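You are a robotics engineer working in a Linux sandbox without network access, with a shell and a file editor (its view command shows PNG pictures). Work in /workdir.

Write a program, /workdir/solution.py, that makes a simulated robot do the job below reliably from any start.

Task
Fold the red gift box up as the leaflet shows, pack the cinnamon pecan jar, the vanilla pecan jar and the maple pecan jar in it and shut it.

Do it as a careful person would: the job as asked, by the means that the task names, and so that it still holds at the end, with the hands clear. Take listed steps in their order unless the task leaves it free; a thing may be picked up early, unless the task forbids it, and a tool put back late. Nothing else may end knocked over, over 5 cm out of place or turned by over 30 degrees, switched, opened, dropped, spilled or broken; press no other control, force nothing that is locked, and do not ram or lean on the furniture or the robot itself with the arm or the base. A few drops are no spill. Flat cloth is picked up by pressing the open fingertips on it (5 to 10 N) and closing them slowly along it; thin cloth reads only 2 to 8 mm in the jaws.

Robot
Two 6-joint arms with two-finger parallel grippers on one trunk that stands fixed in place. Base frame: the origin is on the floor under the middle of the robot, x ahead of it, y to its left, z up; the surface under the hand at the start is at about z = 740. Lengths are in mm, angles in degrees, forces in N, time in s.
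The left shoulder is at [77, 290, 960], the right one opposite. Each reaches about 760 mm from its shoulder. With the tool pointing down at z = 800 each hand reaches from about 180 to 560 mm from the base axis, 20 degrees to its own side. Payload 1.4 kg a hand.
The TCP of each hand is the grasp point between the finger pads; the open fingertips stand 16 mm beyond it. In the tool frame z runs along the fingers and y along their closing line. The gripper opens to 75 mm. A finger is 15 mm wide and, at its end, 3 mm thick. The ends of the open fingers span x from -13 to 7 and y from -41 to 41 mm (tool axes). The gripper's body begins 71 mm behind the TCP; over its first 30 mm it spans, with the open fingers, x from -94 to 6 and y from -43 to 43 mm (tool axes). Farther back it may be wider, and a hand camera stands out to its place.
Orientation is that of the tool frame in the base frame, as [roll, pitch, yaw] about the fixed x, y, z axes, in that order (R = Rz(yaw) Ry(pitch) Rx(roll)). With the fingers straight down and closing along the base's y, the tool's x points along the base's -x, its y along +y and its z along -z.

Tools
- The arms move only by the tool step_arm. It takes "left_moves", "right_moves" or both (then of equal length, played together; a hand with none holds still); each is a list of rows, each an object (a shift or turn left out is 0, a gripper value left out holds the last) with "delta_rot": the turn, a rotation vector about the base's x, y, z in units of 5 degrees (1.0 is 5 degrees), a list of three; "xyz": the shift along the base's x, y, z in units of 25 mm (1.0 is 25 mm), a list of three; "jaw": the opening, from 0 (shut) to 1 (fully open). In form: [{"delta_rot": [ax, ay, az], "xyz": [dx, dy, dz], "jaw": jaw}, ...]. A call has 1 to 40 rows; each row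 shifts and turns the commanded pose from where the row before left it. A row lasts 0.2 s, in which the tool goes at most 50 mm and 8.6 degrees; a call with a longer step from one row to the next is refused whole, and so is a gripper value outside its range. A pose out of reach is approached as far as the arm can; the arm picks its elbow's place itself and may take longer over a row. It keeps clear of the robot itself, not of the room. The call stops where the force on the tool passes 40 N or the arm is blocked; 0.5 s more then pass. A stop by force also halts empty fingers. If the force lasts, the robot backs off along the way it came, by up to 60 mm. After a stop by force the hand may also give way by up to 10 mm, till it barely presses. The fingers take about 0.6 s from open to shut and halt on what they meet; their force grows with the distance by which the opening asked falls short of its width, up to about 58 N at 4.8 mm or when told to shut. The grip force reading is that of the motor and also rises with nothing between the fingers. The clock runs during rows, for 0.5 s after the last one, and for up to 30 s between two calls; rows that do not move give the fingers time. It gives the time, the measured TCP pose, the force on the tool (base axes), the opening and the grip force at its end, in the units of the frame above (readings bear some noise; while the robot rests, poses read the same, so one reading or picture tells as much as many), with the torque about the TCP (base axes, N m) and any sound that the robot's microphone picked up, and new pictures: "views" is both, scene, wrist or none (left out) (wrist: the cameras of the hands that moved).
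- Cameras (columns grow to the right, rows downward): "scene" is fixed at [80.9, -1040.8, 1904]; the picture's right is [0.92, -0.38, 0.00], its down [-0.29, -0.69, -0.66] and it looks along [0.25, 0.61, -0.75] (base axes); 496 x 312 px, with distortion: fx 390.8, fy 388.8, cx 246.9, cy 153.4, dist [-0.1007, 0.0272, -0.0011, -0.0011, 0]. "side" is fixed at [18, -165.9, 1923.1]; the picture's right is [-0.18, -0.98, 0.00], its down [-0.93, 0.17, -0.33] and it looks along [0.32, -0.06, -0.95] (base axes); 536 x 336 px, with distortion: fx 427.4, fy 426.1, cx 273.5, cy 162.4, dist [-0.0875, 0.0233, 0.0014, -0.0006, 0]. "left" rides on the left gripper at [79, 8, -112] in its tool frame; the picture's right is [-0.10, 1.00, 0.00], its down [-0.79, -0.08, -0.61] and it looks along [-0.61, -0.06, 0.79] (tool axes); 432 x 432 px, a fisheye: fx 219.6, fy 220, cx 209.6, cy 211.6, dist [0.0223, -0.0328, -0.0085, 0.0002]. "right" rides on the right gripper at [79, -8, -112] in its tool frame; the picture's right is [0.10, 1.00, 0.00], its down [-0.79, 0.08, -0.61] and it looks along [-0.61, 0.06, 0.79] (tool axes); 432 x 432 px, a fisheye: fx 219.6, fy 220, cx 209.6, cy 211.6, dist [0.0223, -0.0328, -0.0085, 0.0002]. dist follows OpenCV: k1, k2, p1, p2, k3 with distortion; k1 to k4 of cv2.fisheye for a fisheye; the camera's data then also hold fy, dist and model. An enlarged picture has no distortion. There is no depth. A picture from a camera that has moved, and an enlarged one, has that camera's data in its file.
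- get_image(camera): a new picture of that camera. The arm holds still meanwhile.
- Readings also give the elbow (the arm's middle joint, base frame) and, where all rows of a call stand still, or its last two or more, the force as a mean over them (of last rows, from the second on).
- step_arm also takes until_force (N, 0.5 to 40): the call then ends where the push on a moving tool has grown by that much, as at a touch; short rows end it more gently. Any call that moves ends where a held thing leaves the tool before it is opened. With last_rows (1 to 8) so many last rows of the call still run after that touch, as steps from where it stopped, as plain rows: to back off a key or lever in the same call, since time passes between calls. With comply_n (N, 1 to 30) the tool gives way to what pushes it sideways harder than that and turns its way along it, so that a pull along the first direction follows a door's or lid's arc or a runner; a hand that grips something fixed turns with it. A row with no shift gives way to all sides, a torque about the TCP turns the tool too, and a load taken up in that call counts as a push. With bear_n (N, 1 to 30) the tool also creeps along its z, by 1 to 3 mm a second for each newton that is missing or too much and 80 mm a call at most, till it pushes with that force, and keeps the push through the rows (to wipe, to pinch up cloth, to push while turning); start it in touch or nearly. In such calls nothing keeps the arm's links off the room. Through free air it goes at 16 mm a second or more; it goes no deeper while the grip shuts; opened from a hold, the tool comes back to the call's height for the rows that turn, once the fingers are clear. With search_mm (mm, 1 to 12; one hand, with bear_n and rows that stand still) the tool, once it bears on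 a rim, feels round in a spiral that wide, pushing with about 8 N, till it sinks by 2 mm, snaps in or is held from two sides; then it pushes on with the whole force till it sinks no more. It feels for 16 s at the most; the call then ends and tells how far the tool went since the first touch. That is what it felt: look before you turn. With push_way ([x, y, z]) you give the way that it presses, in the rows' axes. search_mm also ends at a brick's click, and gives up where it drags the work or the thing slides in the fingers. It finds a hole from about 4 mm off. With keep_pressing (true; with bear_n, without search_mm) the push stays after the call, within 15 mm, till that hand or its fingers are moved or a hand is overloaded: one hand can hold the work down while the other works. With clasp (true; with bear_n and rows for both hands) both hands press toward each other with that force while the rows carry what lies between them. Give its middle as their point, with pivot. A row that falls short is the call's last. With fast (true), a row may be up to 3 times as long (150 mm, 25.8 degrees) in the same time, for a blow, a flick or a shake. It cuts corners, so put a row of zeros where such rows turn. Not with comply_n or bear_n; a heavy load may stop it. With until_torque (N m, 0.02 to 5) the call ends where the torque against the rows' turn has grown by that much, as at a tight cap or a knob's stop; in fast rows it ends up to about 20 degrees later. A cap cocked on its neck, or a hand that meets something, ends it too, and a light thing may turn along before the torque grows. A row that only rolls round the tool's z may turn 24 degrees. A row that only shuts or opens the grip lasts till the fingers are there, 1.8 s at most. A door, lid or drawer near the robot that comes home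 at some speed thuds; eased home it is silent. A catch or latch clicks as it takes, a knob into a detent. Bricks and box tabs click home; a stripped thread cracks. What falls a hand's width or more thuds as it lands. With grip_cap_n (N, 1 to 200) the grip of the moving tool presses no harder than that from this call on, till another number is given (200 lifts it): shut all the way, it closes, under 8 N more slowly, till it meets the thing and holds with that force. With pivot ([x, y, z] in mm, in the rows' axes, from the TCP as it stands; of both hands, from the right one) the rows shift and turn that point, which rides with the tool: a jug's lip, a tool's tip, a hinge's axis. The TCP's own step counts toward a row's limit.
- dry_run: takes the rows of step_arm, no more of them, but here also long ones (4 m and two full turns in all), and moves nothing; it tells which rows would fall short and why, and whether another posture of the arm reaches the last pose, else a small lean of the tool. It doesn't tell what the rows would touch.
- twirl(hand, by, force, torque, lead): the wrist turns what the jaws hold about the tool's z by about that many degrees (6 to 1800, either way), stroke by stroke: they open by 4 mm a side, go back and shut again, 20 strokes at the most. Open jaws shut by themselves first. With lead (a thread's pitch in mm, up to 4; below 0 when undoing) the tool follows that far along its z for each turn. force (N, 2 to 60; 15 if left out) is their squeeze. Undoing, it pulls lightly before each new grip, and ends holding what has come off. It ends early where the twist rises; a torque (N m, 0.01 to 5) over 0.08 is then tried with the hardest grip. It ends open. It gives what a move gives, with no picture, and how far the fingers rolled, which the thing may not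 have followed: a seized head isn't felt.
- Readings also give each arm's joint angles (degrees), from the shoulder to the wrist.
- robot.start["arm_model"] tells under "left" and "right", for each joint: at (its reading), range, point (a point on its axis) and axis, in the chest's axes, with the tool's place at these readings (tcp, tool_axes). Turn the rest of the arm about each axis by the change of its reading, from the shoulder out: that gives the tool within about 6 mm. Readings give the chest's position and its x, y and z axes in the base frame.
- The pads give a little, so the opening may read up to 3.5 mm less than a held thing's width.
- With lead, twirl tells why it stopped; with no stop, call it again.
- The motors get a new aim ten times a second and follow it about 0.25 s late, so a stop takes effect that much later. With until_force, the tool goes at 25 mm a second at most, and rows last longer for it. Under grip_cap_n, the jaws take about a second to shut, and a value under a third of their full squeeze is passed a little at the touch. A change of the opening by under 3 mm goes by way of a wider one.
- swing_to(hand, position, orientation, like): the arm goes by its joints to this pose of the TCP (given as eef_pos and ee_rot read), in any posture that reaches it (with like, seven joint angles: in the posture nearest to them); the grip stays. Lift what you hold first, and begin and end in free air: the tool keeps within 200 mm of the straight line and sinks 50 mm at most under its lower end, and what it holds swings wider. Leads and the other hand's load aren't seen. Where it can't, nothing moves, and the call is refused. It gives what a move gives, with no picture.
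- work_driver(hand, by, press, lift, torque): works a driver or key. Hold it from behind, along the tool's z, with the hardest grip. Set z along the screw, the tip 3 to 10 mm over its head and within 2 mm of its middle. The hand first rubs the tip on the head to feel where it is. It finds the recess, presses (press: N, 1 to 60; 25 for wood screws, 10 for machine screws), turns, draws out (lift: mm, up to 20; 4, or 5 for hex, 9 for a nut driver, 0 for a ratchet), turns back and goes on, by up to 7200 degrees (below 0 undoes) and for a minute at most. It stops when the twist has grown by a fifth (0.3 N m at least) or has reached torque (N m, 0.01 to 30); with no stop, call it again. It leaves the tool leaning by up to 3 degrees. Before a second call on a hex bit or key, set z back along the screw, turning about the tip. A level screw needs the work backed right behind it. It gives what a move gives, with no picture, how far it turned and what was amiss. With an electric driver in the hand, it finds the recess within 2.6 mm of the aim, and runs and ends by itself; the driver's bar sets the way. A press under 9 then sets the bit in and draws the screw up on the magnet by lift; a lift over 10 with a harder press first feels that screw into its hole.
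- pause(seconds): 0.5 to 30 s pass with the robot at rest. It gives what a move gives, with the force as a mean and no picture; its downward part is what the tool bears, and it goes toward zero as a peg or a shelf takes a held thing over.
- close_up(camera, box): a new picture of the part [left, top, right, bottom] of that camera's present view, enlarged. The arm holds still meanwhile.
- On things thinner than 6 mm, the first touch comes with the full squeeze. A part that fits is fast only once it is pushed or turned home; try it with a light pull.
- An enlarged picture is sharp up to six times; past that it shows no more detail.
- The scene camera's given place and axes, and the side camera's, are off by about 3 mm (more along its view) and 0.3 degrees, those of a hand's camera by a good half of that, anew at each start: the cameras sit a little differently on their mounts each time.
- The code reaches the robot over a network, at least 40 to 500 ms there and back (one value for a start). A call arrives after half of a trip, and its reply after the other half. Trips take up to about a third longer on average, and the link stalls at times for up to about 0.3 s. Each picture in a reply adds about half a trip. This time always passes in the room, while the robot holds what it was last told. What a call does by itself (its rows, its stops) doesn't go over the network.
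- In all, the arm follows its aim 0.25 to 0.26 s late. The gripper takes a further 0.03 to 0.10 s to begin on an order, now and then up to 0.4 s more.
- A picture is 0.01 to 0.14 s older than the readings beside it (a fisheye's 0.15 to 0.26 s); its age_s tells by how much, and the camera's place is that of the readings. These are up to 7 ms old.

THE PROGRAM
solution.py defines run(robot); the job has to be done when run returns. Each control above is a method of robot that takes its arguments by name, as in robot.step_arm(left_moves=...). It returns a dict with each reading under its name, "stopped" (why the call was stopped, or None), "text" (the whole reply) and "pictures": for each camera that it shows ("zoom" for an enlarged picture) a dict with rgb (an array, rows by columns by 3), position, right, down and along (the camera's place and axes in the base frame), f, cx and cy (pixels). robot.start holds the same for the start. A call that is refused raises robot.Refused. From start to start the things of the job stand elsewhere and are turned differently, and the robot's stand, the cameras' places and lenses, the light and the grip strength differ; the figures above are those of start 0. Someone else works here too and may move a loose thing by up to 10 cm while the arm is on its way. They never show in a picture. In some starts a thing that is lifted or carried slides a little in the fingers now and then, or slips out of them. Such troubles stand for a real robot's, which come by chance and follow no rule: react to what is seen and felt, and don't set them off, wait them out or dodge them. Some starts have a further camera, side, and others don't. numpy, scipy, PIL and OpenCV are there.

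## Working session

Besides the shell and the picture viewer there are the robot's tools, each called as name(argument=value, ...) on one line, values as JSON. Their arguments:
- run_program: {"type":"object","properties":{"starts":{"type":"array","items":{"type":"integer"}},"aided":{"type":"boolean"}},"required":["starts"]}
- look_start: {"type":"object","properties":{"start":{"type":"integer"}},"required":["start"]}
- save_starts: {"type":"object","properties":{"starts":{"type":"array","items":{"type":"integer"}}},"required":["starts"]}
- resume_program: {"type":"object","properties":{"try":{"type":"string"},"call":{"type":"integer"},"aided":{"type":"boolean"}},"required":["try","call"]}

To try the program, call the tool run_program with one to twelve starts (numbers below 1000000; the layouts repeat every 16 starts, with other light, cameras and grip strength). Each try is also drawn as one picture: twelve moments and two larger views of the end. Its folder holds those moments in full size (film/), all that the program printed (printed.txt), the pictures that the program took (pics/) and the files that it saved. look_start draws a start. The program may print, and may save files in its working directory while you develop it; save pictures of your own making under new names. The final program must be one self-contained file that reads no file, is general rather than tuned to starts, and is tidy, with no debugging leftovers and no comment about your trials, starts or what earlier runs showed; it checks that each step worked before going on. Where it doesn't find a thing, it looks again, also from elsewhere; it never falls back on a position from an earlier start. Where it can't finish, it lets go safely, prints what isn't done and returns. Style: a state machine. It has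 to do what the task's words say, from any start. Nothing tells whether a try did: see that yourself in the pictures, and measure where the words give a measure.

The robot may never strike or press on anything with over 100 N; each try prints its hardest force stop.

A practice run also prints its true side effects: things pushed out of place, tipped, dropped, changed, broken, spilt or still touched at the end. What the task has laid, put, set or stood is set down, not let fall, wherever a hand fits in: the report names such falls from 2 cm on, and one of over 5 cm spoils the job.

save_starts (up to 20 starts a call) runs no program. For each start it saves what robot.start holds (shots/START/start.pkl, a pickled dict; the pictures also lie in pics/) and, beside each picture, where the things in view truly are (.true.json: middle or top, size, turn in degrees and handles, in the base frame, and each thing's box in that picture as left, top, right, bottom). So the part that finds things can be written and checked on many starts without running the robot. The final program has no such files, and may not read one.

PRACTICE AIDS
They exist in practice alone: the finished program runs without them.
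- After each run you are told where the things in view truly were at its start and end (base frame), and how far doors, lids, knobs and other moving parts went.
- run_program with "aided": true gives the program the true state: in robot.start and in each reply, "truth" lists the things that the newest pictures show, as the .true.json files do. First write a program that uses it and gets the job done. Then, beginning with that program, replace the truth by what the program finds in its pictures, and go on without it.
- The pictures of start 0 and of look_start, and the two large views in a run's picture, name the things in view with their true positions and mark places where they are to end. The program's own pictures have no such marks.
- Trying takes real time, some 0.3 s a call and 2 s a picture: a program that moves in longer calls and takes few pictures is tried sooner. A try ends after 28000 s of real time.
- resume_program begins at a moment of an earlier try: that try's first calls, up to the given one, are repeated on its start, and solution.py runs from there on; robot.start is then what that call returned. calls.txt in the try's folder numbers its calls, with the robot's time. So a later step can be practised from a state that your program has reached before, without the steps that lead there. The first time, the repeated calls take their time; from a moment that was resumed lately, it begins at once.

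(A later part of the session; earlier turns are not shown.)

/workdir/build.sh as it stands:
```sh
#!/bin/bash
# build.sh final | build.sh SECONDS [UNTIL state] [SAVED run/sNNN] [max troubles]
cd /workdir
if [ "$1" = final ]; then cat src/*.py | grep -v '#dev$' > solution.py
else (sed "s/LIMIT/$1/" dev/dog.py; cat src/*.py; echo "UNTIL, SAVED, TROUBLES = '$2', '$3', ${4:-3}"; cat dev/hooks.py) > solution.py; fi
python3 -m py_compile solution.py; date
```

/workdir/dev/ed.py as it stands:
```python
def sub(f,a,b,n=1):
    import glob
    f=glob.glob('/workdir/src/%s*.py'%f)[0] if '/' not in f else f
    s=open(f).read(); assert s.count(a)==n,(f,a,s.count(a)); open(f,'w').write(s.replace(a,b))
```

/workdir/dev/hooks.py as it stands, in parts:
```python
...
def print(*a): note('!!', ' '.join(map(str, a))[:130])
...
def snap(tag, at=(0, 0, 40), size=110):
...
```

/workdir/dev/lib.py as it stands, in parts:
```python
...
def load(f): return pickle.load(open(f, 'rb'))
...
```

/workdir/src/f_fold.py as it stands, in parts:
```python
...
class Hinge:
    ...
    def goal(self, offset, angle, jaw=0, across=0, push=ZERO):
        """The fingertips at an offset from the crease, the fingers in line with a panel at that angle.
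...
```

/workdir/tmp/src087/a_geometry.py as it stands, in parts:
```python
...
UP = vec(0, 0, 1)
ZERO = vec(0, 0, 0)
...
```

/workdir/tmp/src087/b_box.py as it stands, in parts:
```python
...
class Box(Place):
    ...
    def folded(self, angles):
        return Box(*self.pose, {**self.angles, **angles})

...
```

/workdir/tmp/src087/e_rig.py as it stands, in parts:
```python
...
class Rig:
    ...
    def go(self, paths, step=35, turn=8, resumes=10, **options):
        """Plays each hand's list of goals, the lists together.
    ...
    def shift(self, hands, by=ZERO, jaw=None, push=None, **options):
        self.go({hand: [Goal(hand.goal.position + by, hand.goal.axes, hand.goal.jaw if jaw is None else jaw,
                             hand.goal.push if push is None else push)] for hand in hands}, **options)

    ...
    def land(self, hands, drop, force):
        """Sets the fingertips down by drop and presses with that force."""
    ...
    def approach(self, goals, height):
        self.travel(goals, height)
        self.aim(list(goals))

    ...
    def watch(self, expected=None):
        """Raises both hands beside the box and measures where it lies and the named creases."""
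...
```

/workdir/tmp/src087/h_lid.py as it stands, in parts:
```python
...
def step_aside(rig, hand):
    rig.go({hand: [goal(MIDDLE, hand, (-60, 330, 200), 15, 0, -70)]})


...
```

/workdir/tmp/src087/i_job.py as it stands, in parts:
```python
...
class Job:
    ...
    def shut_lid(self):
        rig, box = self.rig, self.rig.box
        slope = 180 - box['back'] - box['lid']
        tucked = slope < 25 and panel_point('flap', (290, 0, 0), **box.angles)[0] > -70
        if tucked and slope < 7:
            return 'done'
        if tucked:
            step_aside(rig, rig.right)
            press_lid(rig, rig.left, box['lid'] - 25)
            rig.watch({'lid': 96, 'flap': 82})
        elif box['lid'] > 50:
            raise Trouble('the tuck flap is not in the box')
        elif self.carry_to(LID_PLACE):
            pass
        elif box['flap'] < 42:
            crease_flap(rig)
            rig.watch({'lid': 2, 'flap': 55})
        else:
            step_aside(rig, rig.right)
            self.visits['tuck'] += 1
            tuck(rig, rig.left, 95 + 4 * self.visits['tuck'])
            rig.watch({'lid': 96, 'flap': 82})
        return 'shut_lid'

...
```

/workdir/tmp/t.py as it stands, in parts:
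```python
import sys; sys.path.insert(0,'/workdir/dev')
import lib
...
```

```bash
cd /workdir && cat src/h_lid.py; cat dev/hooks.py; ls runs/087_start108/*.pkl | tr '\n' ' '; tail -40 runs/087_start108/log.txt | cut -c1-200
```

```text
# ---------------------------------------------------------------- the lid

LID_PLACE = Place(399, 24, 0)


def crease_wings(rig, place):
    """Clamps both wings of the standing lid, takes the box to the place by them and bends them in, one by one."""
    box = rig.box
    leaning = 98 - box['back']

    def grip(hand, wing, lid, jaw=0, withdrawn=0, at=place):
        name = 'wing' + hand.tag
        lean = frames({'back': box['back'], 'lid': max(lid, leaning * (1 - wing / 90)), name: wing})[name][0]
        tilt = np.interp(wing, (60, 95), (36, 30))
        axes = at.axes @ lean @ ry(90) @ rx(-tilt * hand.side) @ rz(-90 * hand.side) @ DOWN
        point = panel_point(name, (196, 133 * hand.side, 0), back=box['back'], lid=lid, **{name: wing})
        return Goal(at.world(point) - (16 + withdrawn) * axes[:, 2], axes, jaw, ZERO)

    start = {hand: box['wing' + hand.tag] for hand in rig.hands}
    rig.approach({hand: grip(hand, start[hand], box['lid'], 40, 30, box) for hand in rig.hands}, 150)
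    rig.go({hand: [grip(hand, start[hand], lid, jaw, 0, box)
                   for lid, jaw in ((box['lid'], 40), (box['lid'], 20), (box['lid'], 12), (leaning, 12), (leaning, 0))]
            for hand in rig.hands}, grip_cap_n=200)
    check_grip(rig.hands, 'wings')
    rig.go({hand: [grip(hand, wing, np.interp(wing, (0, 50), (leaning, 7))) for wing in np.linspace(start[hand], 64, 9)]
            for hand in rig.hands})
    rig.box = box.moved(place.pose).folded(both(wing=rest_angle(64)))
    for hand in rig.hands:
        rig.go({hand: [grip(hand, wing, 7) for wing in arc(64, 101, 64)]})
    rig.go({hand: [grip(hand, 58, 7)] + [grip(hand, 56, 4, 30)] * 3 + [grip(hand, 56, 4, 30, 35)]
            for hand in rig.hands})


def squeeze_wings(rig):
    """Pushes the open fingers over the wings' creases and squeezes the wings flat against the lid."""
    box = rig.box

    def fork(hand, y, jaw, gap, force=0):
        point = panel_point('lid', (188, y, -HALF_CARD - gap), back=box['back'], lid=box['lid'])
        return goal(box, hand, point, 57, 0, -90, jaw, (0, max(jaw, 12) / 2, 16), vec(0, -force, 0))

    def play(*steps, **options):
        rig.go({hand: [fork(hand, *step) for step in steps] for hand in rig.hands}, **options)

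    play((165, 36, 9), (145, 36, 9))
    rig.aim(rig.hands)
    play((115, 36, 9), (92, 42, 7, 4), (70, 40, 0, 4), step=10)
    play((65, 30, 0, 2), (62, 20, 0, 1), *[(62, 8, 0)] * 3)
    tell(rig, 'squeezed')  #dev
    play((64, 25, 0), (75, 40, 2), (100, 44, 5), (160, 44, 5))


def crease_flap(rig, top=110):
    """Bends the tuck flap over with the left hand while the right one holds the box."""
    hand, holder = rig.left, rig.right
    take_walls(rig, [holder])
    box = rig.box
    back, lid, rest = box['back'], box['lid'], rest_angle(top)
    first = max(104 - back - lid, box['flap'])

    def grip(lid, flap, jaw=0, withdrawn=0, aside=0, load=0):
        lean = frames({'back': back, 'lid': lid, 'flap': max(flap, first)})['flap'][0]
        axes = box.axes @ lean @ ry(90) @ rx(-np.interp(flap, (20, top), (30, 18))) @ rz(-90) @ DOWN
        point = panel_point('flap', (270, 47 + aside, 0), back=back, lid=lid, flap=flap)
        cos, sin = cos_sin(back + lid)
        return Goal(box.world(point) - (16 + withdrawn) * axes[:, 2], axes, jaw, load * box.axes @ vec(sin, 0, -cos))

    rig.go({hand: [grip(lid, box['flap'], 44, 35, 100), grip(lid, box['flap'], 44, 35)]})
    rig.aim([hand])
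    rig.go({hand: [grip(lid, box['flap'], 44), grip(lid, box['flap'], 20), grip(lid, first, 10), grip(lid, first)]},
           grip_cap_n=200)
    check_grip([hand], 'tuck flap')
    laid_back = 170 - back - top
    rig.go({hand: [grip(np.interp(flap, (first, 60, top), (lid, 0, laid_back)), flap, load=flap / 60)
                   for flap in np.linspace(first, top, 12)]})
    tell(rig, 'flap top', hand)  #dev
    rig.box = box.folded({'flap': rest})
    returning = zip(np.linspace(laid_back, 10, 6), np.interp(range(6), (0, 4), (top, rest + 3)))
    rig.go({hand: [grip(*angles) for angles in returning] + [grip(8, rest, 30)] * 3
            + [grip(8, rest, 30, 35), grip(8, rest - 30, 30, 45, 130)]})
    leave_walls(rig, [holder])


def step_aside(rig, hand):
    rig.go({hand: [goal(MIDDLE, hand, (-60, 330, 200), 15, 0, -70)]})


def lid_spot(box, lid):
    return panel_point('lid', (188, 0, -HALF_CARD), back=box['back'], lid=lid)


def press_lid(rig, hand, start):
    """Presses the lid home with the rear one of the open fingers."""
    box = rig.box

    def press(lid, force):
        return goal(box, hand, lid_spot(box, lid), 10, 5, -90, 75, (0, 37.5, 16), -force * UP)

    rig.go({hand: [press(start, 2)] * 2})
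    tell([hand], 'flap free', hand)  #dev
    rig.go({hand: [press(lid, 4) for lid in arc(start, 180 - box['back'], step=5)]})
    rig.go({hand: [press(180 - box['back'], 10)] * 15})
    tell([hand], 'pressed', hand)  #dev
    rig.shift([hand], 160 * UP, push=ZERO)


def tuck(rig, hand, bend):
    """Pushes the open fingers over the flap's crease till it has that bend, and lowers it into the box."""
    box = rig.box
    back, lid, flap = box['back'], box['lid'], box['flap']

    def fork(lid, flap, gap=0):
        proud = HALF_CARD + gap + 3 * (lid + flap < 90)
        front = panel_point('flap', (275, 0, -proud), back=back, lid=lid, flap=flap)
        span = lid_spot(box, lid) - front
        jaw = min(np.linalg.norm(span), 54)
        lean = max(np.degrees(np.arctan2(span[2], span[0])), np.interp(flap, (0, 70), (18, 4)))
        cos, sin = cos_sin(180 - back - lid - flap)
        load = crease_moment(175, flap) / 50 * np.interp(flap, (80, 100), (1, 0))
        return goal(box, hand, front, np.interp(lid + flap, (80, 170), (28, 12)), lean, -90, jaw, (0, -jaw / 2, 16),
                    -load * vec(sin, 0, cos))

    ready = fork(lid, flap, 15)._replace(push=ZERO)
    rig.go({hand: [ready._replace(position=ready.position + offset)
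                   for offset in (box.axes @ vec(-30, 190 * hand.side, 10), 12 * UP, ZERO)]})
    rig.aim([hand])
    rig.go({hand: [fork(*angles) for angles in np.linspace((lid, flap), (lid + 6, 95), 7)[1:]]})
    rig.go({hand: [fork(lid + 6, angle) for angle in (98, bend, bend)]})
    rig.settle([hand])
    tell([hand], 'forked', hand)  #dev
    entered = 160 - back
    stops = np.linspace(lid + 6, entered - 15, 4)
    for angles in zip(stops, stops[1:]):
        rig.go({hand: [fork(angle, bend) for angle in arc(*angles)]})
        rig.settle([hand])
        tell([hand], 'lowering', hand)  #dev
    rig.go({hand: [fork(angle, bend) for angle in arc(entered - 15, entered, step=5)]})
    press_lid(rig, hand, entered)



# ---- dev hooks
import pickle, time, os, traceback, builtins
np.set_printoptions(precision=1, suppress=True, linewidth=200)
LOG = open('log.txt', 'w'); G = type('G', (), {})
def note(*a): LOG.write('  ' + ' '.join(str(np.round(x, 1)) if isinstance(x, (list, np.ndarray)) else str(x) for x in a) + '\n'); LOG.flush()
def print(*a): note('!!', ' '.join(map(str, a))[:130])
NAMES = {'front wall': 'front', 'back wall': 'back', 'lid': 'lid', 'tuck flap': 'flap'}
for _a, _b in (('left', 'L'), ('right', 'R')):
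    NAMES.update({_a + ' ' + k: v + _b for k, v in {'outer wall': 'outer', 'wall top': 'top', 'inner wall': 'inner', 'front ear': 'front_ear', 'back ear': 'back_ear', 'lid wing': 'wing'}.items()})
def ints(v): return ','.join('%d' % round(x) for x in v)
def short(k): return k.replace('front_ear', 'fe').replace('back_ear', 'be')
class Spy:
    def __init__(s, robot): s._r = robot; s.start = robot.start; s.Refused = robot.Refused; s.n = 0; s.T = {}; s.t = 0; s.note(robot.start)
    def note(s, r):
        s.t = r.get('time') or s.t
        for t in r.get('truth') or []: s.T[t['name']] = t
        for line in (r.get('text') or '').split('\n'):
            if 'heard' in line or line and not line.startswith(('taken', 'time', 'left_', 'right_', 'chest', 'left joints', 'right joints', 'truth', 'stops so far')) and 'picture' not in line[:40] and 'times; it has' not in line: note(' >', s.n, line.replace('out of reach, approached as far as the arm can', 'OOR').split(' (the readings')[0][:150])
    def __getattr__(s, k):
        def f(**kw):
            if k == 'step_arm': s.T = {}
            r = getattr(s._r, k)(**kw); s.n += 1; s.note(r); return r
        return f
    def angles(s): return {NAMES[k[13:]]: t['now'] for k, t in s.T.items() if k[13:] in NAMES}
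    def pose(s):
        t = s.T.get('red gift box'); return t and vec(t['centre'][0], t['centre'][1], wrap(t['yaw'] + 90), t['tilt'])
def slim(v): return dict(rgb=cv2.imencode('.png', v.rgb.astype('u1'))[1], position=v.position, right=v.axes[:, 0], down=v.axes[:, 1], along=v.axes[:, 2], f=v.focal[0], fy=v.focal[1], cx=v.centre[0], cy=v.centre[1], model='fisheye' if v.fisheye else 'x', dist=v.distortion)
def shot(tag, v, box=None):
    im = v.rgb.astype('u1')[..., ::-1].copy()
    if box is not None:
        for u in v.project(outline_of(box)): cv2.circle(im, (int(round(u[0])), int(round(u[1]))), 0, (255, 255, 0))
    cv2.imwrite('%04d_%s.jpg' % (G.spy.n, tag.replace(' ', '-')), im)
def seen(rig, hands, views, prior, fit, good, slide, loose):
    sp = G.spy; A = sp.angles(); p = sp.pose(); b = fit.box
    for t in 'LR':
        if 'inner' + t in A: A['inner' + t] += A.pop('top' + t, b['top' + t]) - b['top' + t]
    an = ' '.join('%s=%d%s' % (short(k), round(b[k]), '/%d' % round(A[k]) if k in A else '') for k in CREASES if k in loose or k in A and abs(A[k] - b[k]) > 5)
    hs = ' '.join('%s%d/%.2f%s' % (h.tag, n, overlap([v], b), '(%s)' % ints(h.learnt[:3]) if g else 'BAD') for h, n, v, g in zip(hands, fit.hits, fit.views, good))
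    note(sp.n, 'look' if slide else 'aim', ints(b.pose) if slide else '', '' if p is None else 'err %s%s' % (ints(wrap(b.pose - p[:3])), ' tilt %d' % p[3] if p[3] > 1.5 else ''), hs, an)
    pickle.dump(([slim(v) for v in views], prior.pose, prior.angles, slide, list(loose), p, A), open('%04d_fit.pkl' % sp.n, 'wb'))
    for h, v in zip(hands, fit.views): shot(('look' if slide else 'aim') + h.tag, v, b)
def tell(hands, tag, camera=None):
    rig = G.job.rig; box = rig.box; o = ''
    for h in rig.hands if hands is rig else hands:
        p, R = h.pose(); p = p + R @ TIP
        o += ' | %s %s e %s F %s o%.1f' % (h.tag, ints(box.local(p)), ints((p - h.goal.position - h.goal.axes @ TIP) @ box.axes), ints(h.force @ box.axes), h.opening)
    if camera and SAVED: shot(tag, rig.view(camera)); o += ' ' + ' '.join('%s=%d' % (k, v) for k, v in G.spy.angles().items() if k in ('lid', 'flap', 'back', 'front', 'top' + camera.tag))
    note(G.spy.n, tag + o)
def probe(hand, tag):
    if not SAVED: return tell([hand], tag)
    sp = G.spy; rig = G.job.rig
    for c in ('scene', 'side'):
        if c not in sp.start['pictures']: continue
        v = View(sp.start['pictures'][c]); p = rig.box.world((0, 50 * hand.side, 40)); u = v.project(p); r = 120 * v.focal[0] / np.linalg.norm(p - v.position)
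        try: shot(tag + '_' + c, View(sp.close_up(camera=c, box=[int(x) for x in (*(u - r), *(u + r))])['pictures']['zoom']))
        except Exception as e: note(repr(e))
    shot(tag, rig.view(hand)); rig.view(rig.other(hand)); A = sp.angles(); p = sp.pose()
    tell([hand], tag + ' ' + ' '.join('%s=%d' % (short(k), round(A[k])) for k in ('front', 'back', *(n + hand.tag for n in ('outer', 'top', 'inner'))) if k in A) + ('' if p is None else ' @' + ints(p)))
def snap(tag, at=(0, 0, 40), size=110):
    sp = G.spy; rig = G.job.rig
    if not SAVED: return
    for c in ('scene', 'side'):
        try:
            v = View(sp.get_image(camera=c)['pictures'][c]) if c not in G.cams else G.cams[c]; G.cams[c] = v
            p = rig.box.world(at); u = v.project(p); r = size * v.focal[0] / np.linalg.norm(p - v.position)
            shot(tag + '_' + c, View(sp.close_up(camera=c, box=[int(x) for x in (*(u - r), *(u + r))])['pictures']['zoom']))
        except Exception as e: pass
    for h in rig.hands: shot(tag + '_' + h.tag, rig.view(h))
    tell(rig, tag); p = sp.pose(); note('   true', '' if p is None else ints(p), ' '.join('%s=%d' % (short(k), round(v)) for k, v in sorted(sp.angles().items())))
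G.cams = {}; Hand.mount = ZERO
def true_jar(jar):
    t = G.spy.T.get(jar + ' pecan jar'); return ints(t['centre']) if t else '?'
def seen_jar(rig, jar, view, spot, lids):
    note(G.spy.n, jar, 'at', ints(spot), 'true', true_jar(jar), 'seen', ' '.join('%s %s %.2f' % (l.jar, ints(l.spot), l.score) for l in lids)); shot('jar', view); pickle.dump((slim(view), spot), open('%04d_jar.pkl' % G.spy.n, 'wb'))
def surveyed(job, views):
    note(G.spy.n, 'jars', ' '.join('%s %s (%s)' % (j, ints(s), true_jar(j)) for j, s in job.jars.items())); pickle.dump([slim(v) for v in views], open('%04d_survey.pkl' % G.spy.n, 'wb'))
def mapped(job, views):
    pickle.dump(([slim(v) for v in views], job.rig.box.pose, job.jars), open('map.pkl', 'wb'))
    t = job.table; im = np.dstack([t.inland > 0, (t.inland > 0) & (t.free > 0), (t.inland > 0) & (t.free > 0)]).astype('u1') * 200
    for b, c in ((job.rig.box, (0, 0, 255)), (Box(*job.work.pose), (0, 128, 0))): im[tuple(t.cells(outline_of(b)[:, :2]).T)] = c
    for s in job.jars.values(): cv2.circle(im, tuple(int(v) for v in t.cells(s)[::-1]), 6, (0, 128, 255))
    cv2.imwrite('map.png', im[::-1, ::-1]); note('work', job.work.pose, 'front', t.front)
class Stop(BaseException): pass
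def enter(job, state, troubled):
    LOG.write('# %d %s t=%d real=%d\n' % (G.spy.n, state, G.spy.t, time.time() - G.t0)); LOG.flush()
    job.rig.robot = None; pickle.dump((job, state, troubled, G.spy.n), open('s%d.pkl' % G.spy.n, 'wb')); job.rig.robot = G.spy
    if troubled:
        G.troubles += 1
        for h in job.rig.hands: shot('trouble' + h.tag, job.rig.view(h))
        shot('trouble', View(G.spy.get_image(camera='scene')['pictures']['scene'])); tell(job.rig, 'trouble')
    if state == UNTIL or G.troubles > TROUBLES: raise Stop
def run(robot):
    _dog.start(); import sys, types; _m = types.ModuleType('x'); _m.__dict__.update(globals()); sys.modules['<run_path>'] = sys.modules['sol'] = _m
    sp = G.spy = Spy(robot); G.t0 = time.time(); G.troubles = 0; state = 'find_blank'; troubled = False
    if SAVED:
        job, state, troubled, sp.n = pickle.load(open('/workdir/runs/%s.pkl' % SAVED, 'rb')); job.rig.robot = sp; job.rig.take(sp.pause(seconds=.5)); job.visits.clear()
    else: job = Job(sp)
    G.job = job
    try:
        job.state = state
        if troubled: job.recover()
        job.run(); state = job.state
    except Stop: state = 'stopped'
    except Exception: note(traceback.format_exc()); state = 'crashed'
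    LOG.write('# END %s t=%d real=%d cpu=%d\n' % (state, sp.t, time.time() - G.t0, time.process_time())); LOG.flush()
runs/087_start108/0004_fit.pkl runs/087_start108/0007_fit.pkl runs/087_start108/0010_fit.pkl runs/087_start108/0013_fit.pkl runs/087_start108/0016_fit.pkl runs/087_start108/0019_fit.pkl runs/087_start108/0028_survey.pkl runs/087_start108/0049_jar.pkl runs/087_start108/0052_jar.pkl runs/087_start108/0068_fit.pkl runs/087_start108/0071_fit.pkl runs/087_start108/0082_fit.pkl runs/087_start108/0085_fit.pkl runs/087_start108/0096_fit.pkl runs/087_start108/0099_fit.pkl runs/087_start108/0110_fit.pkl runs/087_start108/0113_fit.pkl runs/087_start108/0125_fit.pkl runs/087_start108/0128_fit.pkl runs/087_start108/0140_fit.pkl runs/087_start108/0143_fit.pkl runs/087_start108/0157_fit.pkl runs/087_start108/0160_fit.pkl runs/087_start108/0170_fit.pkl runs/087_start108/0172_fit.pkl runs/087_start108/0179_fit.pkl runs/087_start108/0187_fit.pkl runs/087_start108/0189_fit.pkl runs/087_start108/0198_fit.pkl runs/087_start108/0207_fit.pkl runs/087_start108/0210_fit.pkl runs/087_start108/0225_fit.pkl runs/087_start108/0228_fit.pkl runs/087_start108/0244_fit.pkl runs/087_start108/0247_fit.pkl runs/087_start108/0256_fit.pkl runs/087_start108/0259_fit.pkl runs/087_start108/0274_fit.pkl runs/087_start108/0277_fit.pkl runs/087_start108/0286_fit.pkl runs/087_start108/0289_fit.pkl runs/087_start108/0297_fit.pkl runs/087_start108/0300_fit.pkl runs/087_start108/0316_fit.pkl runs/087_start108/0318_fit.pkl runs/087_start108/0332_fit.pkl runs/087_start108/0335_fit.pkl runs/087_start108/0346_fit.pkl runs/087_start108/0349_fit.pkl runs/087_start108/0363_fit.pkl runs/087_start108/0371_fit.pkl runs/087_start108/0384_fit.pkl runs/087_start108/0387_fit.pkl runs/087_start108/0394_fit.pkl runs/087_start108/0410_fit.pkl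 runs/087_start108/0417_jar.pkl runs/087_start108/0421_jar.pkl runs/087_start108/0430_fit.pkl runs/087_start108/0437_fit.pkl runs/087_start108/0443_jar.pkl runs/087_start108/0445_jar.pkl runs/087_start108/0454_fit.pkl runs/087_start108/0463_fit.pkl runs/087_start108/0471_jar.pkl runs/087_start108/0473_jar.pkl runs/087_start108/0481_fit.pkl runs/087_start108/0490_fit.pkl runs/087_start108/0493_fit.pkl runs/087_start108/0505_fit.pkl runs/087_start108/0508_fit.pkl runs/087_start108/0518_fit.pkl runs/087_start108/0521_fit.pkl runs/087_start108/0525_fit.pkl runs/087_start108/0536_fit.pkl runs/087_start108/0539_fit.pkl runs/087_start108/0566_fit.pkl runs/087_start108/map.pkl runs/087_start108/s0.pkl runs/087_start108/s110.pkl runs/087_start108/s125.pkl runs/087_start108/s140.pkl runs/087_start108/s157.pkl runs/087_start108/s16.pkl runs/087_start108/s170.pkl runs/087_start108/s187.pkl runs/087_start108/s207.pkl runs/087_start108/s225.pkl runs/087_start108/s244.pkl runs/087_start108/s256.pkl runs/087_start108/s274.pkl runs/087_start108/s286.pkl runs/087_start108/s29.pkl runs/087_start108/s297.pkl runs/087_start108/s316.pkl runs/087_start108/s332.pkl runs/087_start108/s346.pkl runs/087_start108/s384.pkl runs/087_start108/s410.pkl runs/087_start108/s437.pkl runs/087_start108/s463.pkl runs/087_start108/s490.pkl runs/087_start108/s505.pkl runs/087_start108/s518.pkl runs/087_start108/s536.pkl runs/087_start108/s566.pkl runs/087_start108/s62.pkl runs/087_start108/s68.pkl runs/087_start108/s82.pkl runs/087_start108/s96.pkl # 463 pack_jars t=843 real=1069
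   > 464 every row is in reach
  471 maple at 260,-480 true 265,-482,761 seen maple 260,-481 0.70
  473 maple at 260,-481 true 265,-482,761 seen maple 260,-482 0.65
  476 jar | R -182,-471,13 e 1,0,0 F 0,0,0 o47.1
  477 jar | R -183,-469,90 e 0,1,0 F 0,1,-4 o47.1
  478 jar | R -20,-252,115 e 0,-4,-1 F -2,0,0 o47.1
  479 jar | R 2,62,115 e 0,-1,-1 F -5,-5,-1 o47.1
  480 jar | R 1,62,91 e -1,-1,0 F 2,1,0 o47.1
  481 aim  err 3,6,0 R61/0.99(4,3,-2) topR=85/80
  485 jar | R 3,63,18 e 1,-1,4 F -3,-2,1 o47.1
  490 look 436,-6,2 err 3,6,0 L315/0.88(1,0,0) R262/0.88(0,0,0) 
  packed {'cinnamon': np.float64(-56.54051077369535), 'vanilla': np.float64(-3.8865137206810716), 'maple': np.float64(53.43868067495871)}
# 490 pack_jars t=889 real=1100
# 490 fold_wings t=889 real=1100
  493 aim  err 3,6,0 L235/0.92(0,-1,0) R196/0.73(2,-1,1) 
  498 grip wings | L 58,134,137 e 3,1,-2 F 4,1,2 o2.1 | R 57,-133,141 e 2,0,1 F 5,0,2 o2.0
  505 look 407,28,-2 err 1,7,0 L354/0.89(0,0,0) R241/0.95(-1,0,0) lid=1/1 wingL=48/50 wingR=49/49
# 505 fold_wings t=922 real=1138
  508 aim  err 1,7,0 L328/0.96(3,0,1) R209/0.97(1,1,1) 
  514 squeezed | L 59,60,135 e -1,-2,3 F -1,2,4 o7.3 | R 59,-61,136 e -2,1,3 F 0,0,2 o6.5
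  518 look 404,31,-1 err 2,6,0 L313/0.89(1,-1,0) R227/0.96(0,1,0) lid=3/1 wingL=91/93 wingR=89/92
# 518 fold_wings t=943 real=1155
# 518 shut_lid t=943 real=1155
  521 aim  err 2,6,0 R244/0.91(3,0,0) 
  525 aim  err 1,5,-1 L229/0.87(0,-2,0) 
  528 grip tuck flap | L 64,48,212 e 1,1,-1 F -2,1,3 o2.1
  529 flap top | L 83,46,169 e 1,-1,1 F -3,6,4 o2.1 | R -21,-102,58 e 1,-2,4 F 2,-3,4 o8.9
  536 look 410,30,-1 err 2,6,0 L334/0.84(0,0,0) R246/0.95(-1,0,0) lid=4/1 flap=56/58
# 536 shut_lid t=979 real=1188
  539 aim  err 2,6,0 L119/0.93(0,-2,-2) topR=85/76
  548 forked | L 47,3,171 e 1,2,0 F -1,1,1 o54.2
  552 lowering | L 19,-1,152 e 2,-2,0 F 3,-2,3 o54.2
  554 lowering | L -5,1,126 e 0,0,1 F -2,1,3 o54.2
  558 lowering | L -20,3,96 e -1,2,-1 F -3,2,3 o54.0
  560 flap free | L -35,0,86 e -2,0,-1 F -1,1,0 o75.0
  562 pressed | L -40,0,63 e -2,1,-2 F 1,-2,12 o75.0
  566 look 411,31,-2 err 1,7,-1 L340/0.86(0,0,-1) R229/0.96(0,0,1) lid=105/96 flap=69
# 566 shut_lid t=1031 real=1229
# END done t=1031 real=1229 cpu=21
```

```bash
cd /workdir && python3 - <<'E'
import pickle,glob
for d in sorted(glob.glob('runs/087_*')):
    rows=[]
    for f in sorted(glob.glob(d+'/*_fit.pkl')):
        A=pickle.load(open(f,'rb'))[-1]
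        rows.append((int(f.split('/')[-1][:4]),A))
    def seq(k,lo):
        o=[];
        for n,A in rows:
            if k in A and A[k]>lo and (not o or abs(o[-1][1]-A[k])>0.6): o.append((n,A[k]))
        return ' '.join('%d:%.0f'%x for x in o[-5:])
    print(d[-8:],'last',rows[-1][0],'| back',seq('back',70),'| front',seq('front',70),'| topL',seq('topL',60),'| topR',seq('topR',60),'| lid',seq('lid',60),'flap',seq('flap',65))
E
grep -h "press .* clicks" runs/087_start{108,72,93}/log.txt | cut -c1-100
```

```text
start103 last 490 | back 315:83 | front 126:80 143:88 270:83 315:86 | topL 353:78 | topR 410:83 468:81 | lid  flap 
start108 last 566 | back 363:90 387:83 | front 187:82 207:89 346:87 387:90 | topL 430:83 | topR 481:80 539:76 | lid 566:96 flap 
start111 last 530 | back 286:87 309:83 | front 148:87 165:86 270:83 309:87 348:86 | topL 348:79 | topR 382:80 503:77 | lid  flap 
start118 last 482 | back 286:90 309:84 | front 112:82 127:89 144:90 270:85 309:89 | topL 331:86 | topR 401:80 458:77 | lid  flap 
start121 last 547 | back 335:91 367:83 506:84 525:83 | front 175:82 194:89 212:89 317:85 367:86 | topL 389:81 | topR 468:82 525:79 | lid  flap 
start123 last 547 | back 329:91 362:83 | front 122:81 138:89 172:82 362:85 | topL 408:78 | topR 460:81 520:78 | lid  flap 
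_start72 last 522 | back 310:91 344:84 | front 145:81 163:89 | topL 366:84 | topR 437:81 496:78 | lid  flap 
_start81 last 574 | back 372:87 399:83 | front 163:80 185:87 354:82 399:86 | topL 440:77 | topR 492:82 551:78 | lid  flap 
_start82 last 485 | back 276:90 304:83 341:84 | front 120:81 136:88 154:88 260:84 304:88 | topL 341:78 | topR 399:88 458:86 | lid  flap 
_start93 last 504 | back 295:89 327:83 | front 134:82 151:88 327:87 | topL 365:83 | topR 417:84 479:82 | lid  flap 
_start94 last 607 | back 367:90 392:83 | front 152:88 171:89 306:88 351:83 392:91 | topL 432:80 | topR 475:80 580:77 | lid  flap 
_start99 last 559 | back 358:89 383:83 | front 157:83 177:89 200:90 365:88 422:86 | topL 422:77 | topR 474:83 533:80 | lid  flap 
  377 press 8 clicks 2 | L 21,100,13 e -10,0,-3 F -4,2,15 o9.7
  402 press 8 clicks 0 | R 21,-99,16 e -10,1,0 F -6,-2,21 o9.5
  403 press 16 clicks 2 | R 20,-99,13 e -11,1,-2 F -7,-1,26 o9.4
  327 press 8 clicks 0 | L 27,100,16 e -4,0,0 F -7,1,16 o9.2
  328 press 16 clicks 0 | L 26,100,13 e -5,0,-3 F -7,1,24 o9.2
  329 press 24 clicks 0 | L 22,101,10 e -8,1,-6 F -4,-1,23 o9.3
  330 press 32 clicks 0 | L 20,102,7 e -11,2,-9 F -1,-4,24 o9.3
  334 press 8 clicks 2 | L 23,101,12 e -8,1,-4 F -9,0,21 o9.6
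  358 press 8 clicks 2 | R 26,-99,17 e -4,1,1 F -8,-1,20 o9.6
  309 press 8 clicks 0 | L 29,98,16 e -2,-2,0 F -4,1,13 o11.1
  310 press 16 clicks 0 | L 28,97,15 e -3,-3,-1 F 1,-3,16 o11.0
  311 press 24 clicks 0 | L 25,98,12 e -5,-2,-4 F -2,1,24 o11.1
  312 press 32 clicks 0 | L 21,100,7 e -9,0,-9 F 0,1,24 o11.1
  317 press 8 clicks 2 | L 22,100,13 e -8,0,-3 F -6,0,17 o9.6
  339 press 8 clicks 2 | R 27,-97,18 e -4,3,2 F -7,0,24 o9.6
```

```bash
cd /workdir && tail -3 runs/087_start108/calls.txt | cut -c1-150; cat dev/ed.py; cat dev/dog.py; cp -r src tmp/src088 && cat > /tmp/e1.py <<'E'
import sys; sys.path.insert(0,'/workdir/dev')
from ed import sub
s=open('/workdir/src/h_lid.py').read()
s+='''def square_up(rig, hand):
    """Draws the shut lid up to the front wall between two fingertips, and presses the side walls' tops flat."""
    box = rig.box

    def span(jaw, force, lift=0):
        return goal(box, hand, (jaw - 75, 26, 65 + lift), 5, 14, -90, jaw, (0, jaw / 2, 16), -force * UP)

    rig.approach({hand: span(75, 0, 35)}, 100)
    rig.go({hand: [span(75, 0)] + [span(75, 10)] * 3}, step=15)
    snap('down')  #dev
    rig.go({hand: [span(jaw, 10) for jaw in range(73, 48, -2)]})
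    snap('drawn')  #dev
    rig.go({hand: [span(49, 0), span(55, 0, 5), span(60, 0, 45)]})
    snap('released')  #dev
    for y in (-96, 96):
        rig.approach({hand: goal(box, hand, (0, y, 85), 0, 0, -90, 60)}, 90)
        rig.land([hand], 17, 20)
        snap('top')  #dev
        rig.shift([hand], 25 * UP, push=ZERO)
    rig.shift([hand], 130 * UP)


'''
open('/workdir/src/h_lid.py','w').write(s)
s=open('/workdir/src/i_job.py').read()
s=s.replace("""        if tucked and slope < 7:
            return 'done'
""","""        if tucked and slope < 7:
            rig.box = box.folded({'lid': 180 - box['back'], 'flap': 82})
            snap('before')
            step_aside(rig, rig.right)
            square_up(rig, rig.left)
            rig.watch()
            snap('after')
            rig.robot.pause(seconds=15)
            snap('later')
            return 'done'
""")
open('/workdir/src/i_job.py','w').write(s)
E
python3 /tmp/e1.py && ./build.sh 900 "" 087_start108/s566 0
```

```text
564 1031.3 s step_arm
565 1031.8 s get_image
566 1032.5 s get_image
def sub(f,a,b,n=1):
    import glob
    f=glob.glob('/workdir/src/%s*.py'%f)[0] if '/' not in f else f
    s=open(f).read(); assert s.count(a)==n,(f,a,s.count(a)); open(f,'w').write(s.replace(a,b))
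import threading as _th, os as _os
def _bark():
    open('WATCHDOG', 'w').write('fired'); _os._exit(3)
_dog = _th.Timer(LIMIT, _bark); _dog.daemon = True
import sys as _sys
__name__ = 'sol'
class _Mod:
    def __getattr__(s, k):
        try: return globals()[k]
        except KeyError: raise AttributeError(k)
_sys.modules['sol'] = _Mod()
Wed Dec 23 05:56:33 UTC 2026
```

resume_program(try="087_start108", call=566, aided=true)

```text
start 108: the program ran to its end; ended at 1069 s after 31 calls; force stops 0; side effects: none; picture: runs/089_start108/film.png
truly, at the start (base frame, mm): red gift box middle [346.0, 105.0, 741.0], turned 142.0 degrees; cinnamon pecan jar middle [531.0, 373.0, 761.0], turned 173.0 degrees; red gift box inside top [343.0, 102.0, 743.0], turned 142.0 degrees; vanilla pecan jar middle [393.0, 444.0, 761.0], turned -38.0 degrees; maple pecan jar middle [206.0, -441.0, 761.0], turned -162.0 degrees; red gift box lid middle [236.0, -33.0, 741.0], turned to -0.0 degrees (shut 90.0, open 0.0); red gift box back wall middle [290.0, 35.0, 741.0], turned to -0.0 degrees (shut 90.0, open 0.0); red gift box right front ear middle [302.0, 251.0, 741.0], turned to -0.0 degrees (shut 90.0, open 0.0); large flame ring middle [255.0, 330.0, 749.0], turned -81.0 degrees; red gift box left lid wing middle [327.0, -105.0, 741.0], turned to 0.0 degrees (shut 90.0, open 0.0); red gift box left back ear middle [389.0, -41.0, 741.0], turned to 0.0 degrees (shut 90.0, open 0.0); red gift box tuck flap middle [184.0, -99.0, 741.0], turned to -0.0 degrees (shut 90.0, open 0.0); red gift box right lid wing middle [145.0, 39.0, 741.0], turned to 0.0 degrees (shut 90.0, open 0.0); red gift box front wall middle [401.0, 175.0, 741.0], turned to 0.0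 degrees (shut 90.0, open 0.0); red gift box right back ear middle [193.0, 114.0, 741.0], turned to 0.0 degrees (shut 90.0, open 0.0); red gift box right outer wall middle [239.0, 189.0, 741.0], turned to -0.0 degrees (shut 90.0, open 0.0)
truly, at the end (base frame, mm): red gift box middle [408.0, 25.0, 741.0], turned -91.0 degrees; red gift box lid middle [411.0, 25.0, 804.0], turned to 92.9 degrees (shut 90.0, open 0.0); red gift box front wall middle [353.0, 25.0, 774.0], turned to 91.0 degrees (shut 90.0, open 0.0); red gift box tuck flap middle [356.0, 25.0, 773.0], turned to 86.6 degrees (shut 90.0, open 0.0); red gift box left wall top middle [410.0, 125.0, 807.0], turned to 83.1 degrees (shut 90.0, open 0.0); red gift box left lid wing middle [413.0, 116.0, 780.0], turned to 92.4 degrees (shut 90.0, open 0.0); red gift box left inner wall middle [410.0, 121.0, 775.0], turned to 96.2 degrees (shut 90.0, open 0.0); red gift box left outer wall middle [410.0, 128.0, 774.0], turned to 89.6 degrees (shut 90.0, open 0.0); red gift box back wall middle [465.0, 24.0, 774.0], turned to 89.5 degrees (shut 90.0, open 0.0); red gift box right wall top middle [407.0, -75.0, 807.0], turned to 75.8 degrees (shut 90.0, open 0.0); red gift box right lid wing middle [410.0, -67.0, 780.0], turned to 92.1 degrees (shut 90.0, open 0.0); red gift box right inner wall middle [407.0, -72.0, 776.0], turned to 103.4 degrees (shut 90.0, open 0.0); red gift box right outer wall middle [407.0, -79.0, 774.0], turned to 89.7 degrees (shut 90.0, open 0.0); ramekin middle [395.0, -370.0, 763.0], turned -86.0 degrees; large flame ring middle [255.0, 330.0, 749.0], turned -81.0 degrees; gift box leaflet middle [700.0, -347.0, 873.0], turned -86.0 degrees
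truly, parts that move: red gift box lid turns from 90 (shut) to 0 (open) degrees: -0 at the start, -24.1 to 98.6 on the way, 92.9 at the end; red gift box back wall turns from 90 (shut) to 0 (open) degrees: -0 at the start, -0.4 to 90.6 on the way, 89.5 at the end; red gift box right front ear turns from 90 (shut) to 0 (open) degrees: -0 at the start, -78.1 to 159.1 on the way, 89.5 at the end; red gift box left lid wing turns from 90 (shut) to 0 (open) degrees: 0 at the start, 0 to 172 on the way, 92.4 at the end; red gift box left back ear turns from 90 (shut) to 0 (open) degrees: 0 at the start, 0 to 172 on the way, 89.5 at the end; red gift box tuck flap turns from 90 (shut) to 0 (open) degrees: -0 at the start, -0.8 to 111.9 on the way, 86.6 at the end; red gift box right lid wing turns from 90 (shut) to 0 (open) degrees: 0 at the start, 0 to 172 on the way, 92.1 at the end; red gift box front wall turns from 90 (shut) to 0 (open) degrees: 0 at the start, -0.1 to 161.4 on the way, 91 at the end
```

```bash
cd /workdir && cat runs/089_start108/log.txt | cut -c1-260
```

```text
# 567 shut_lid t=1034 real=0
  573 before | L -17,152,283 e -2,4,-2 F 2,0,1 o74.8 | R -7,-152,285 e 0,-1,0 F 1,1,0 o75.1
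     true 410,24,-1,0 back=87 beL=90 beR=90 flap=84 front=89 feL=90 feR=90 innerL=96 innerR=103 lid=96 outerL=90 outerR=90 topL=83 topR=76 wingL=92 wingR=92
  576 aim  err 1,7,-1 L195/0.97(2,3,2) 
  584 down | L -35,27,57 e 1,2,2 F -3,1,11 o74.8 | R -35,-360,202 e 2,2,2 F -1,2,0 o0.2
     true 410,24,-1,0 back=84 beL=90 flap=80 front=89 feL=90 feR=90 innerL=96 innerR=103 lid=99 outerL=90 outerR=90 topL=83 topR=76 wingL=92 wingR=92
  589 drawn | L -39,25,61 e 11,-1,2 F 4,-2,4 o49.2 | R -35,-360,201 e 2,2,1 F -1,0,1 o0.2
     true 409,25,-1,0 back=90 beL=90 flap=87 front=91 feL=90 feR=90 innerL=96 innerR=103 lid=93 outerL=90 outerR=90 topL=83 topR=76 wingL=92 wingR=92
  594 released | L -43,27,102 e 1,2,-1 F -1,1,-1 o62.5 | R -35,-360,201 e 1,2,1 F 0,0,0 o0.2
     true 408,25,-1,0 back=90 flap=87 front=91 innerL=96 innerR=103 lid=93 outerL=90 outerR=90 topL=83 topR=76 wingL=92 wingR=92
  miss left [408.7 -64.8 846.    0.    0.  -91.5  60.    0.    0.    0. ] [ 52.   75.6  14.1  85.8  92.3 -42.4]
  !! shutting the lid: the left hand cannot reach
# 594 shut_lid t=1063 real=33
  597 trouble | L -43,27,102 e 1,2,-1 F -1,1,-1 o62.5 | R -35,-360,201 e 1,2,1 F 0,0,0 o0.2
# END stopped t=1063 real=36 cpu=1
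```

```bash
cd /workdir && cat > /tmp/e1.py <<'E'
import sys; sys.path.insert(0,'/workdir/dev')
from ed import sub
sub('h','''    for y in (-96, 96):
        rig.approach({hand: goal(box, hand, (0, y, 85), 0, 0, -90, 60)}, 90)
        rig.land([hand], 17, 20)
        snap('top')  #dev
        rig.shift([hand], 25 * UP, push=ZERO)
    rig.shift([hand], 130 * UP)
''','''    rig.approach({hand: goal(box, hand, (0, 97, 90), 2, 12, 0, 2) for hand in rig.hands}, 90)
    for force in (12, 22):
        rig.land(rig.hands, 21, force)
        snap('top')  #dev
        rig.shift(rig.hands, 21 * UP, push=ZERO)
        snap('off')  #dev
''')
sub('h',"    snap('down')  #dev\n","")
sub('h',"    snap('drawn')  #dev\n","")
sub('i',"            snap('before')\n","")
E
python3 /tmp/e1.py && ./build.sh 900 "" 087_start108/s566 0
```

```text
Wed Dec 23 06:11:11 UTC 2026
```

resume_program(try="087_start108", call=566, aided=true)

```text
start 108: the program ran to its end; ended at 1121 s after 59 calls; force stops 0; side effects: none; picture: runs/090_start108/film.png
truly, at the start (base frame, mm): red gift box middle [346.0, 105.0, 741.0], turned 142.0 degrees; cinnamon pecan jar middle [531.0, 373.0, 761.0], turned 173.0 degrees; red gift box inside top [343.0, 102.0, 743.0], turned 142.0 degrees; vanilla pecan jar middle [393.0, 444.0, 761.0], turned -38.0 degrees; maple pecan jar middle [206.0, -441.0, 761.0], turned -162.0 degrees; red gift box lid middle [236.0, -33.0, 741.0], turned to -0.0 degrees (shut 90.0, open 0.0); red gift box back wall middle [290.0, 35.0, 741.0], turned to -0.0 degrees (shut 90.0, open 0.0); red gift box right front ear middle [302.0, 251.0, 741.0], turned to -0.0 degrees (shut 90.0, open 0.0); large flame ring middle [255.0, 330.0, 749.0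], turned -81.0 degrees; red gift box left lid wing middle [327.0, -105.0, 741.0], turned to 0.0 degrees (shut 90.0, open 0.0); red gift box left back ear middle [389.0, -41.0, 741.0], turned to 0.0 degrees (shut 90.0, open 0.0); red gift box tuck flap middle [184.0, -99.0, 741.0], turned to -0.0 degrees (shut 90.0, open 0.0); red gift box right lid wing middle [145.0, 39.0, 741.0], turned to 0.0 degrees (shut 90.0, open 0.0); red gift box front wall middle [401.0, 175.0, 741.0], turned to 0.0 degrees (shut 90.0, open 0.0); red gift box right back ear middle [193.0, 114.0, 741.0], turned to 0.0 degrees (shut 90.0, open 0.0); red gift box right outer wall middle [239.0, 189.0, 741.0], turned to -0.0 degrees (shut 90.0, open 0.0)
truly, at the end (base frame, mm): red gift box middle [409.0, 25.0, 741.0], turned -91.0 degrees; red gift box right wall top middle [407.0, -76.0, 807.0], turned to 82.3 degrees (shut 90.0, open 0.0); red gift box left wall top middle [411.0, 125.0, 806.0], turned to 92.3 degrees (shut 90.0, open 0.0); red gift box right lid wing middle [411.0, -67.0, 780.0], turned to 92.1 degrees (shut 90.0, open 0.0); red gift box left lid wing middle [414.0, 116.0, 780.0], turned to 92.4 degrees (shut 90.0, open 0.0); red gift box right outer wall middle [407.0, -79.0, 774.0], turned to 89.6 degrees (shut 90.0, open 0.0); red gift box right inner wall middle [408.0, -72.0, 775.0], turned to 97.0 degrees (shut 90.0, open 0.0); red gift box left outer wall middle [411.0, 128.0, 774.0], turned to 89.6 degrees (shut 90.0, open 0.0); red gift box left inner wall middle [411.0, 121.0, 774.0], turned to 87.1 degrees (shut 90.0, open 0.0); red gift box left front ear middle [380.0, 125.0, 772.0], turned to 89.5 degrees (shut 90.0, open 0.0); red gift box lid middle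 [412.0, 25.0, 804.0], turned to 93.1 degrees (shut 90.0, open 0.0); red gift box front wall middle [353.0, 26.0, 774.0], turned to 91.1 degrees (shut 90.0, open 0.0); red gift box tuck flap middle [357.0, 26.0, 773.0], turned to 86.4 degrees (shut 90.0, open 0.0); red gift box back wall middle [466.0, 24.0, 774.0], turned to 89.2 degrees (shut 90.0, open 0.0); large flame ring middle [255.0, 330.0, 749.0], turned -81.0 degrees; ramekin middle [395.0, -370.0, 763.0], turned -86.0 degrees
truly, parts that move: red gift box lid turns from 90 (shut) to 0 (open) degrees: -0 at the start, -0 to 99 on the way, 93.1 at the end; red gift box back wall turns from 90 (shut) to 0 (open) degrees: -0 at the start, -0 to 89.4 on the way, 89.2 at the end; red gift box right front ear turns from 90 (shut) to 0 (open) degrees: -0 at the start, -0 to 89.5 on the way, 89.5 at the end; red gift box left lid wing turns from 90 (shut) to 0 (open) degrees: 0 at the start, 0 to 92.4 on the way, 92.4 at the end; red gift box left back ear turns from 90 (shut) to 0 (open) degrees: 0 at the start, 0 to 0 on the way, 0 at the end; red gift box tuck flap turns from 90 (shut) to 0 (open) degrees: -0 at the start, -0 to 86.4 on the way, 86.4 at the end; red gift box right lid wing turns from 90 (shut) to 0 (open) degrees: 0 at the start, 0 to 92.1 on the way, 92.1 at the end; red gift box front wall turns from 90 (shut) to 0 (open) degrees: 0 at the start, 0 to 91.2 on the way, 91.1 at the end
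```

```bash
cd /workdir && cat runs/090_start108/log.txt | sed 's/ [bf]e[LR]=90//g; s/ outer[LR]=90//g' | cut -c1-260
```

```text
# 567 shut_lid t=1034 real=1
  570 aim  err 1,7,-1 L213/0.97(1,2,2) 
  582 released | L -42,27,101 e 2,2,-2 F -2,-1,-2 o60.5 | R -35,-360,202 e 1,2,2 F -1,0,0 o0.0
     true 409,25,-1,0 back=89 flap=86 front=91 innerL=96 innerR=103 lid=93 topL=83 topR=76 wingL=92 wingR=92
  585 aim  err 2,6,-1 L180/0.96(0,0,2) R175/0.84(1,0,1) 
  595 top | L -1,96,71 e -1,-1,-1 F -1,-1,12 o2.5 | R 0,-97,72 e 0,0,-2 F -4,-1,11 o2.1
     true 409,25,-1,0 back=89 flap=86 front=91 innerL=91 innerR=101 lid=93 topL=89 topR=80 wingL=92 wingR=92
  600 off | L 0,95,92 e 0,-2,-2 F -2,1,0 o2.6 | R 1,-97,92 e 1,0,-3 F 1,0,-1 o2.1
     true 409,25,-1,0 back=89 flap=86 front=91 innerL=91 innerR=101 lid=93 topL=88 topR=79 wingL=92 wingR=92
  608 top | L -3,96,69 e -3,-1,-2 F 0,0,23 o2.5 | R -1,-99,70 e -1,-2,-2 F 0,0,21 o1.9
     true 409,25,-1,0 back=89 flap=86 front=91 innerL=87 innerR=97 lid=93 topL=93 topR=83 wingL=92 wingR=92
  613 off | L -2,97,91 e -2,0,-1 F 4,-3,0 o2.9 | R 1,-98,91 e 1,-1,-2 F 0,0,-2 o2.1
     true 409,25,-1,0 back=89 flap=86 front=91 innerL=87 innerR=97 lid=93 topL=92 topR=82 wingL=92 wingR=92
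  616 look 411,32,-1 err 2,7,0 L322/0.86(0,-1,1) R218/0.94(0,1,1) 
  620 after | L -15,146,283 e -1,-3,-2 F -2,0,-2 o74.9 | R -4,-152,282 e 3,-2,-3 F -2,1,-2 o74.8
     true 409,25,-1,0 back=89 flap=86 front=91 innerL=87 innerR=97 lid=93 topL=92 topR=82 wingL=92 wingR=92
  625 later | L -15,146,283 e -1,-3,-2 F -2,0,-2 o74.9 | R -4,-152,282 e 3,-2,-3 F -2,1,-2 o74.8
     true 409,25,-1,0 back=89 flap=86 front=91 innerL=87 innerR=97 lid=93 topL=92 topR=82 wingL=92 wingR=92
# END done t=1117 real=108 cpu=1
```

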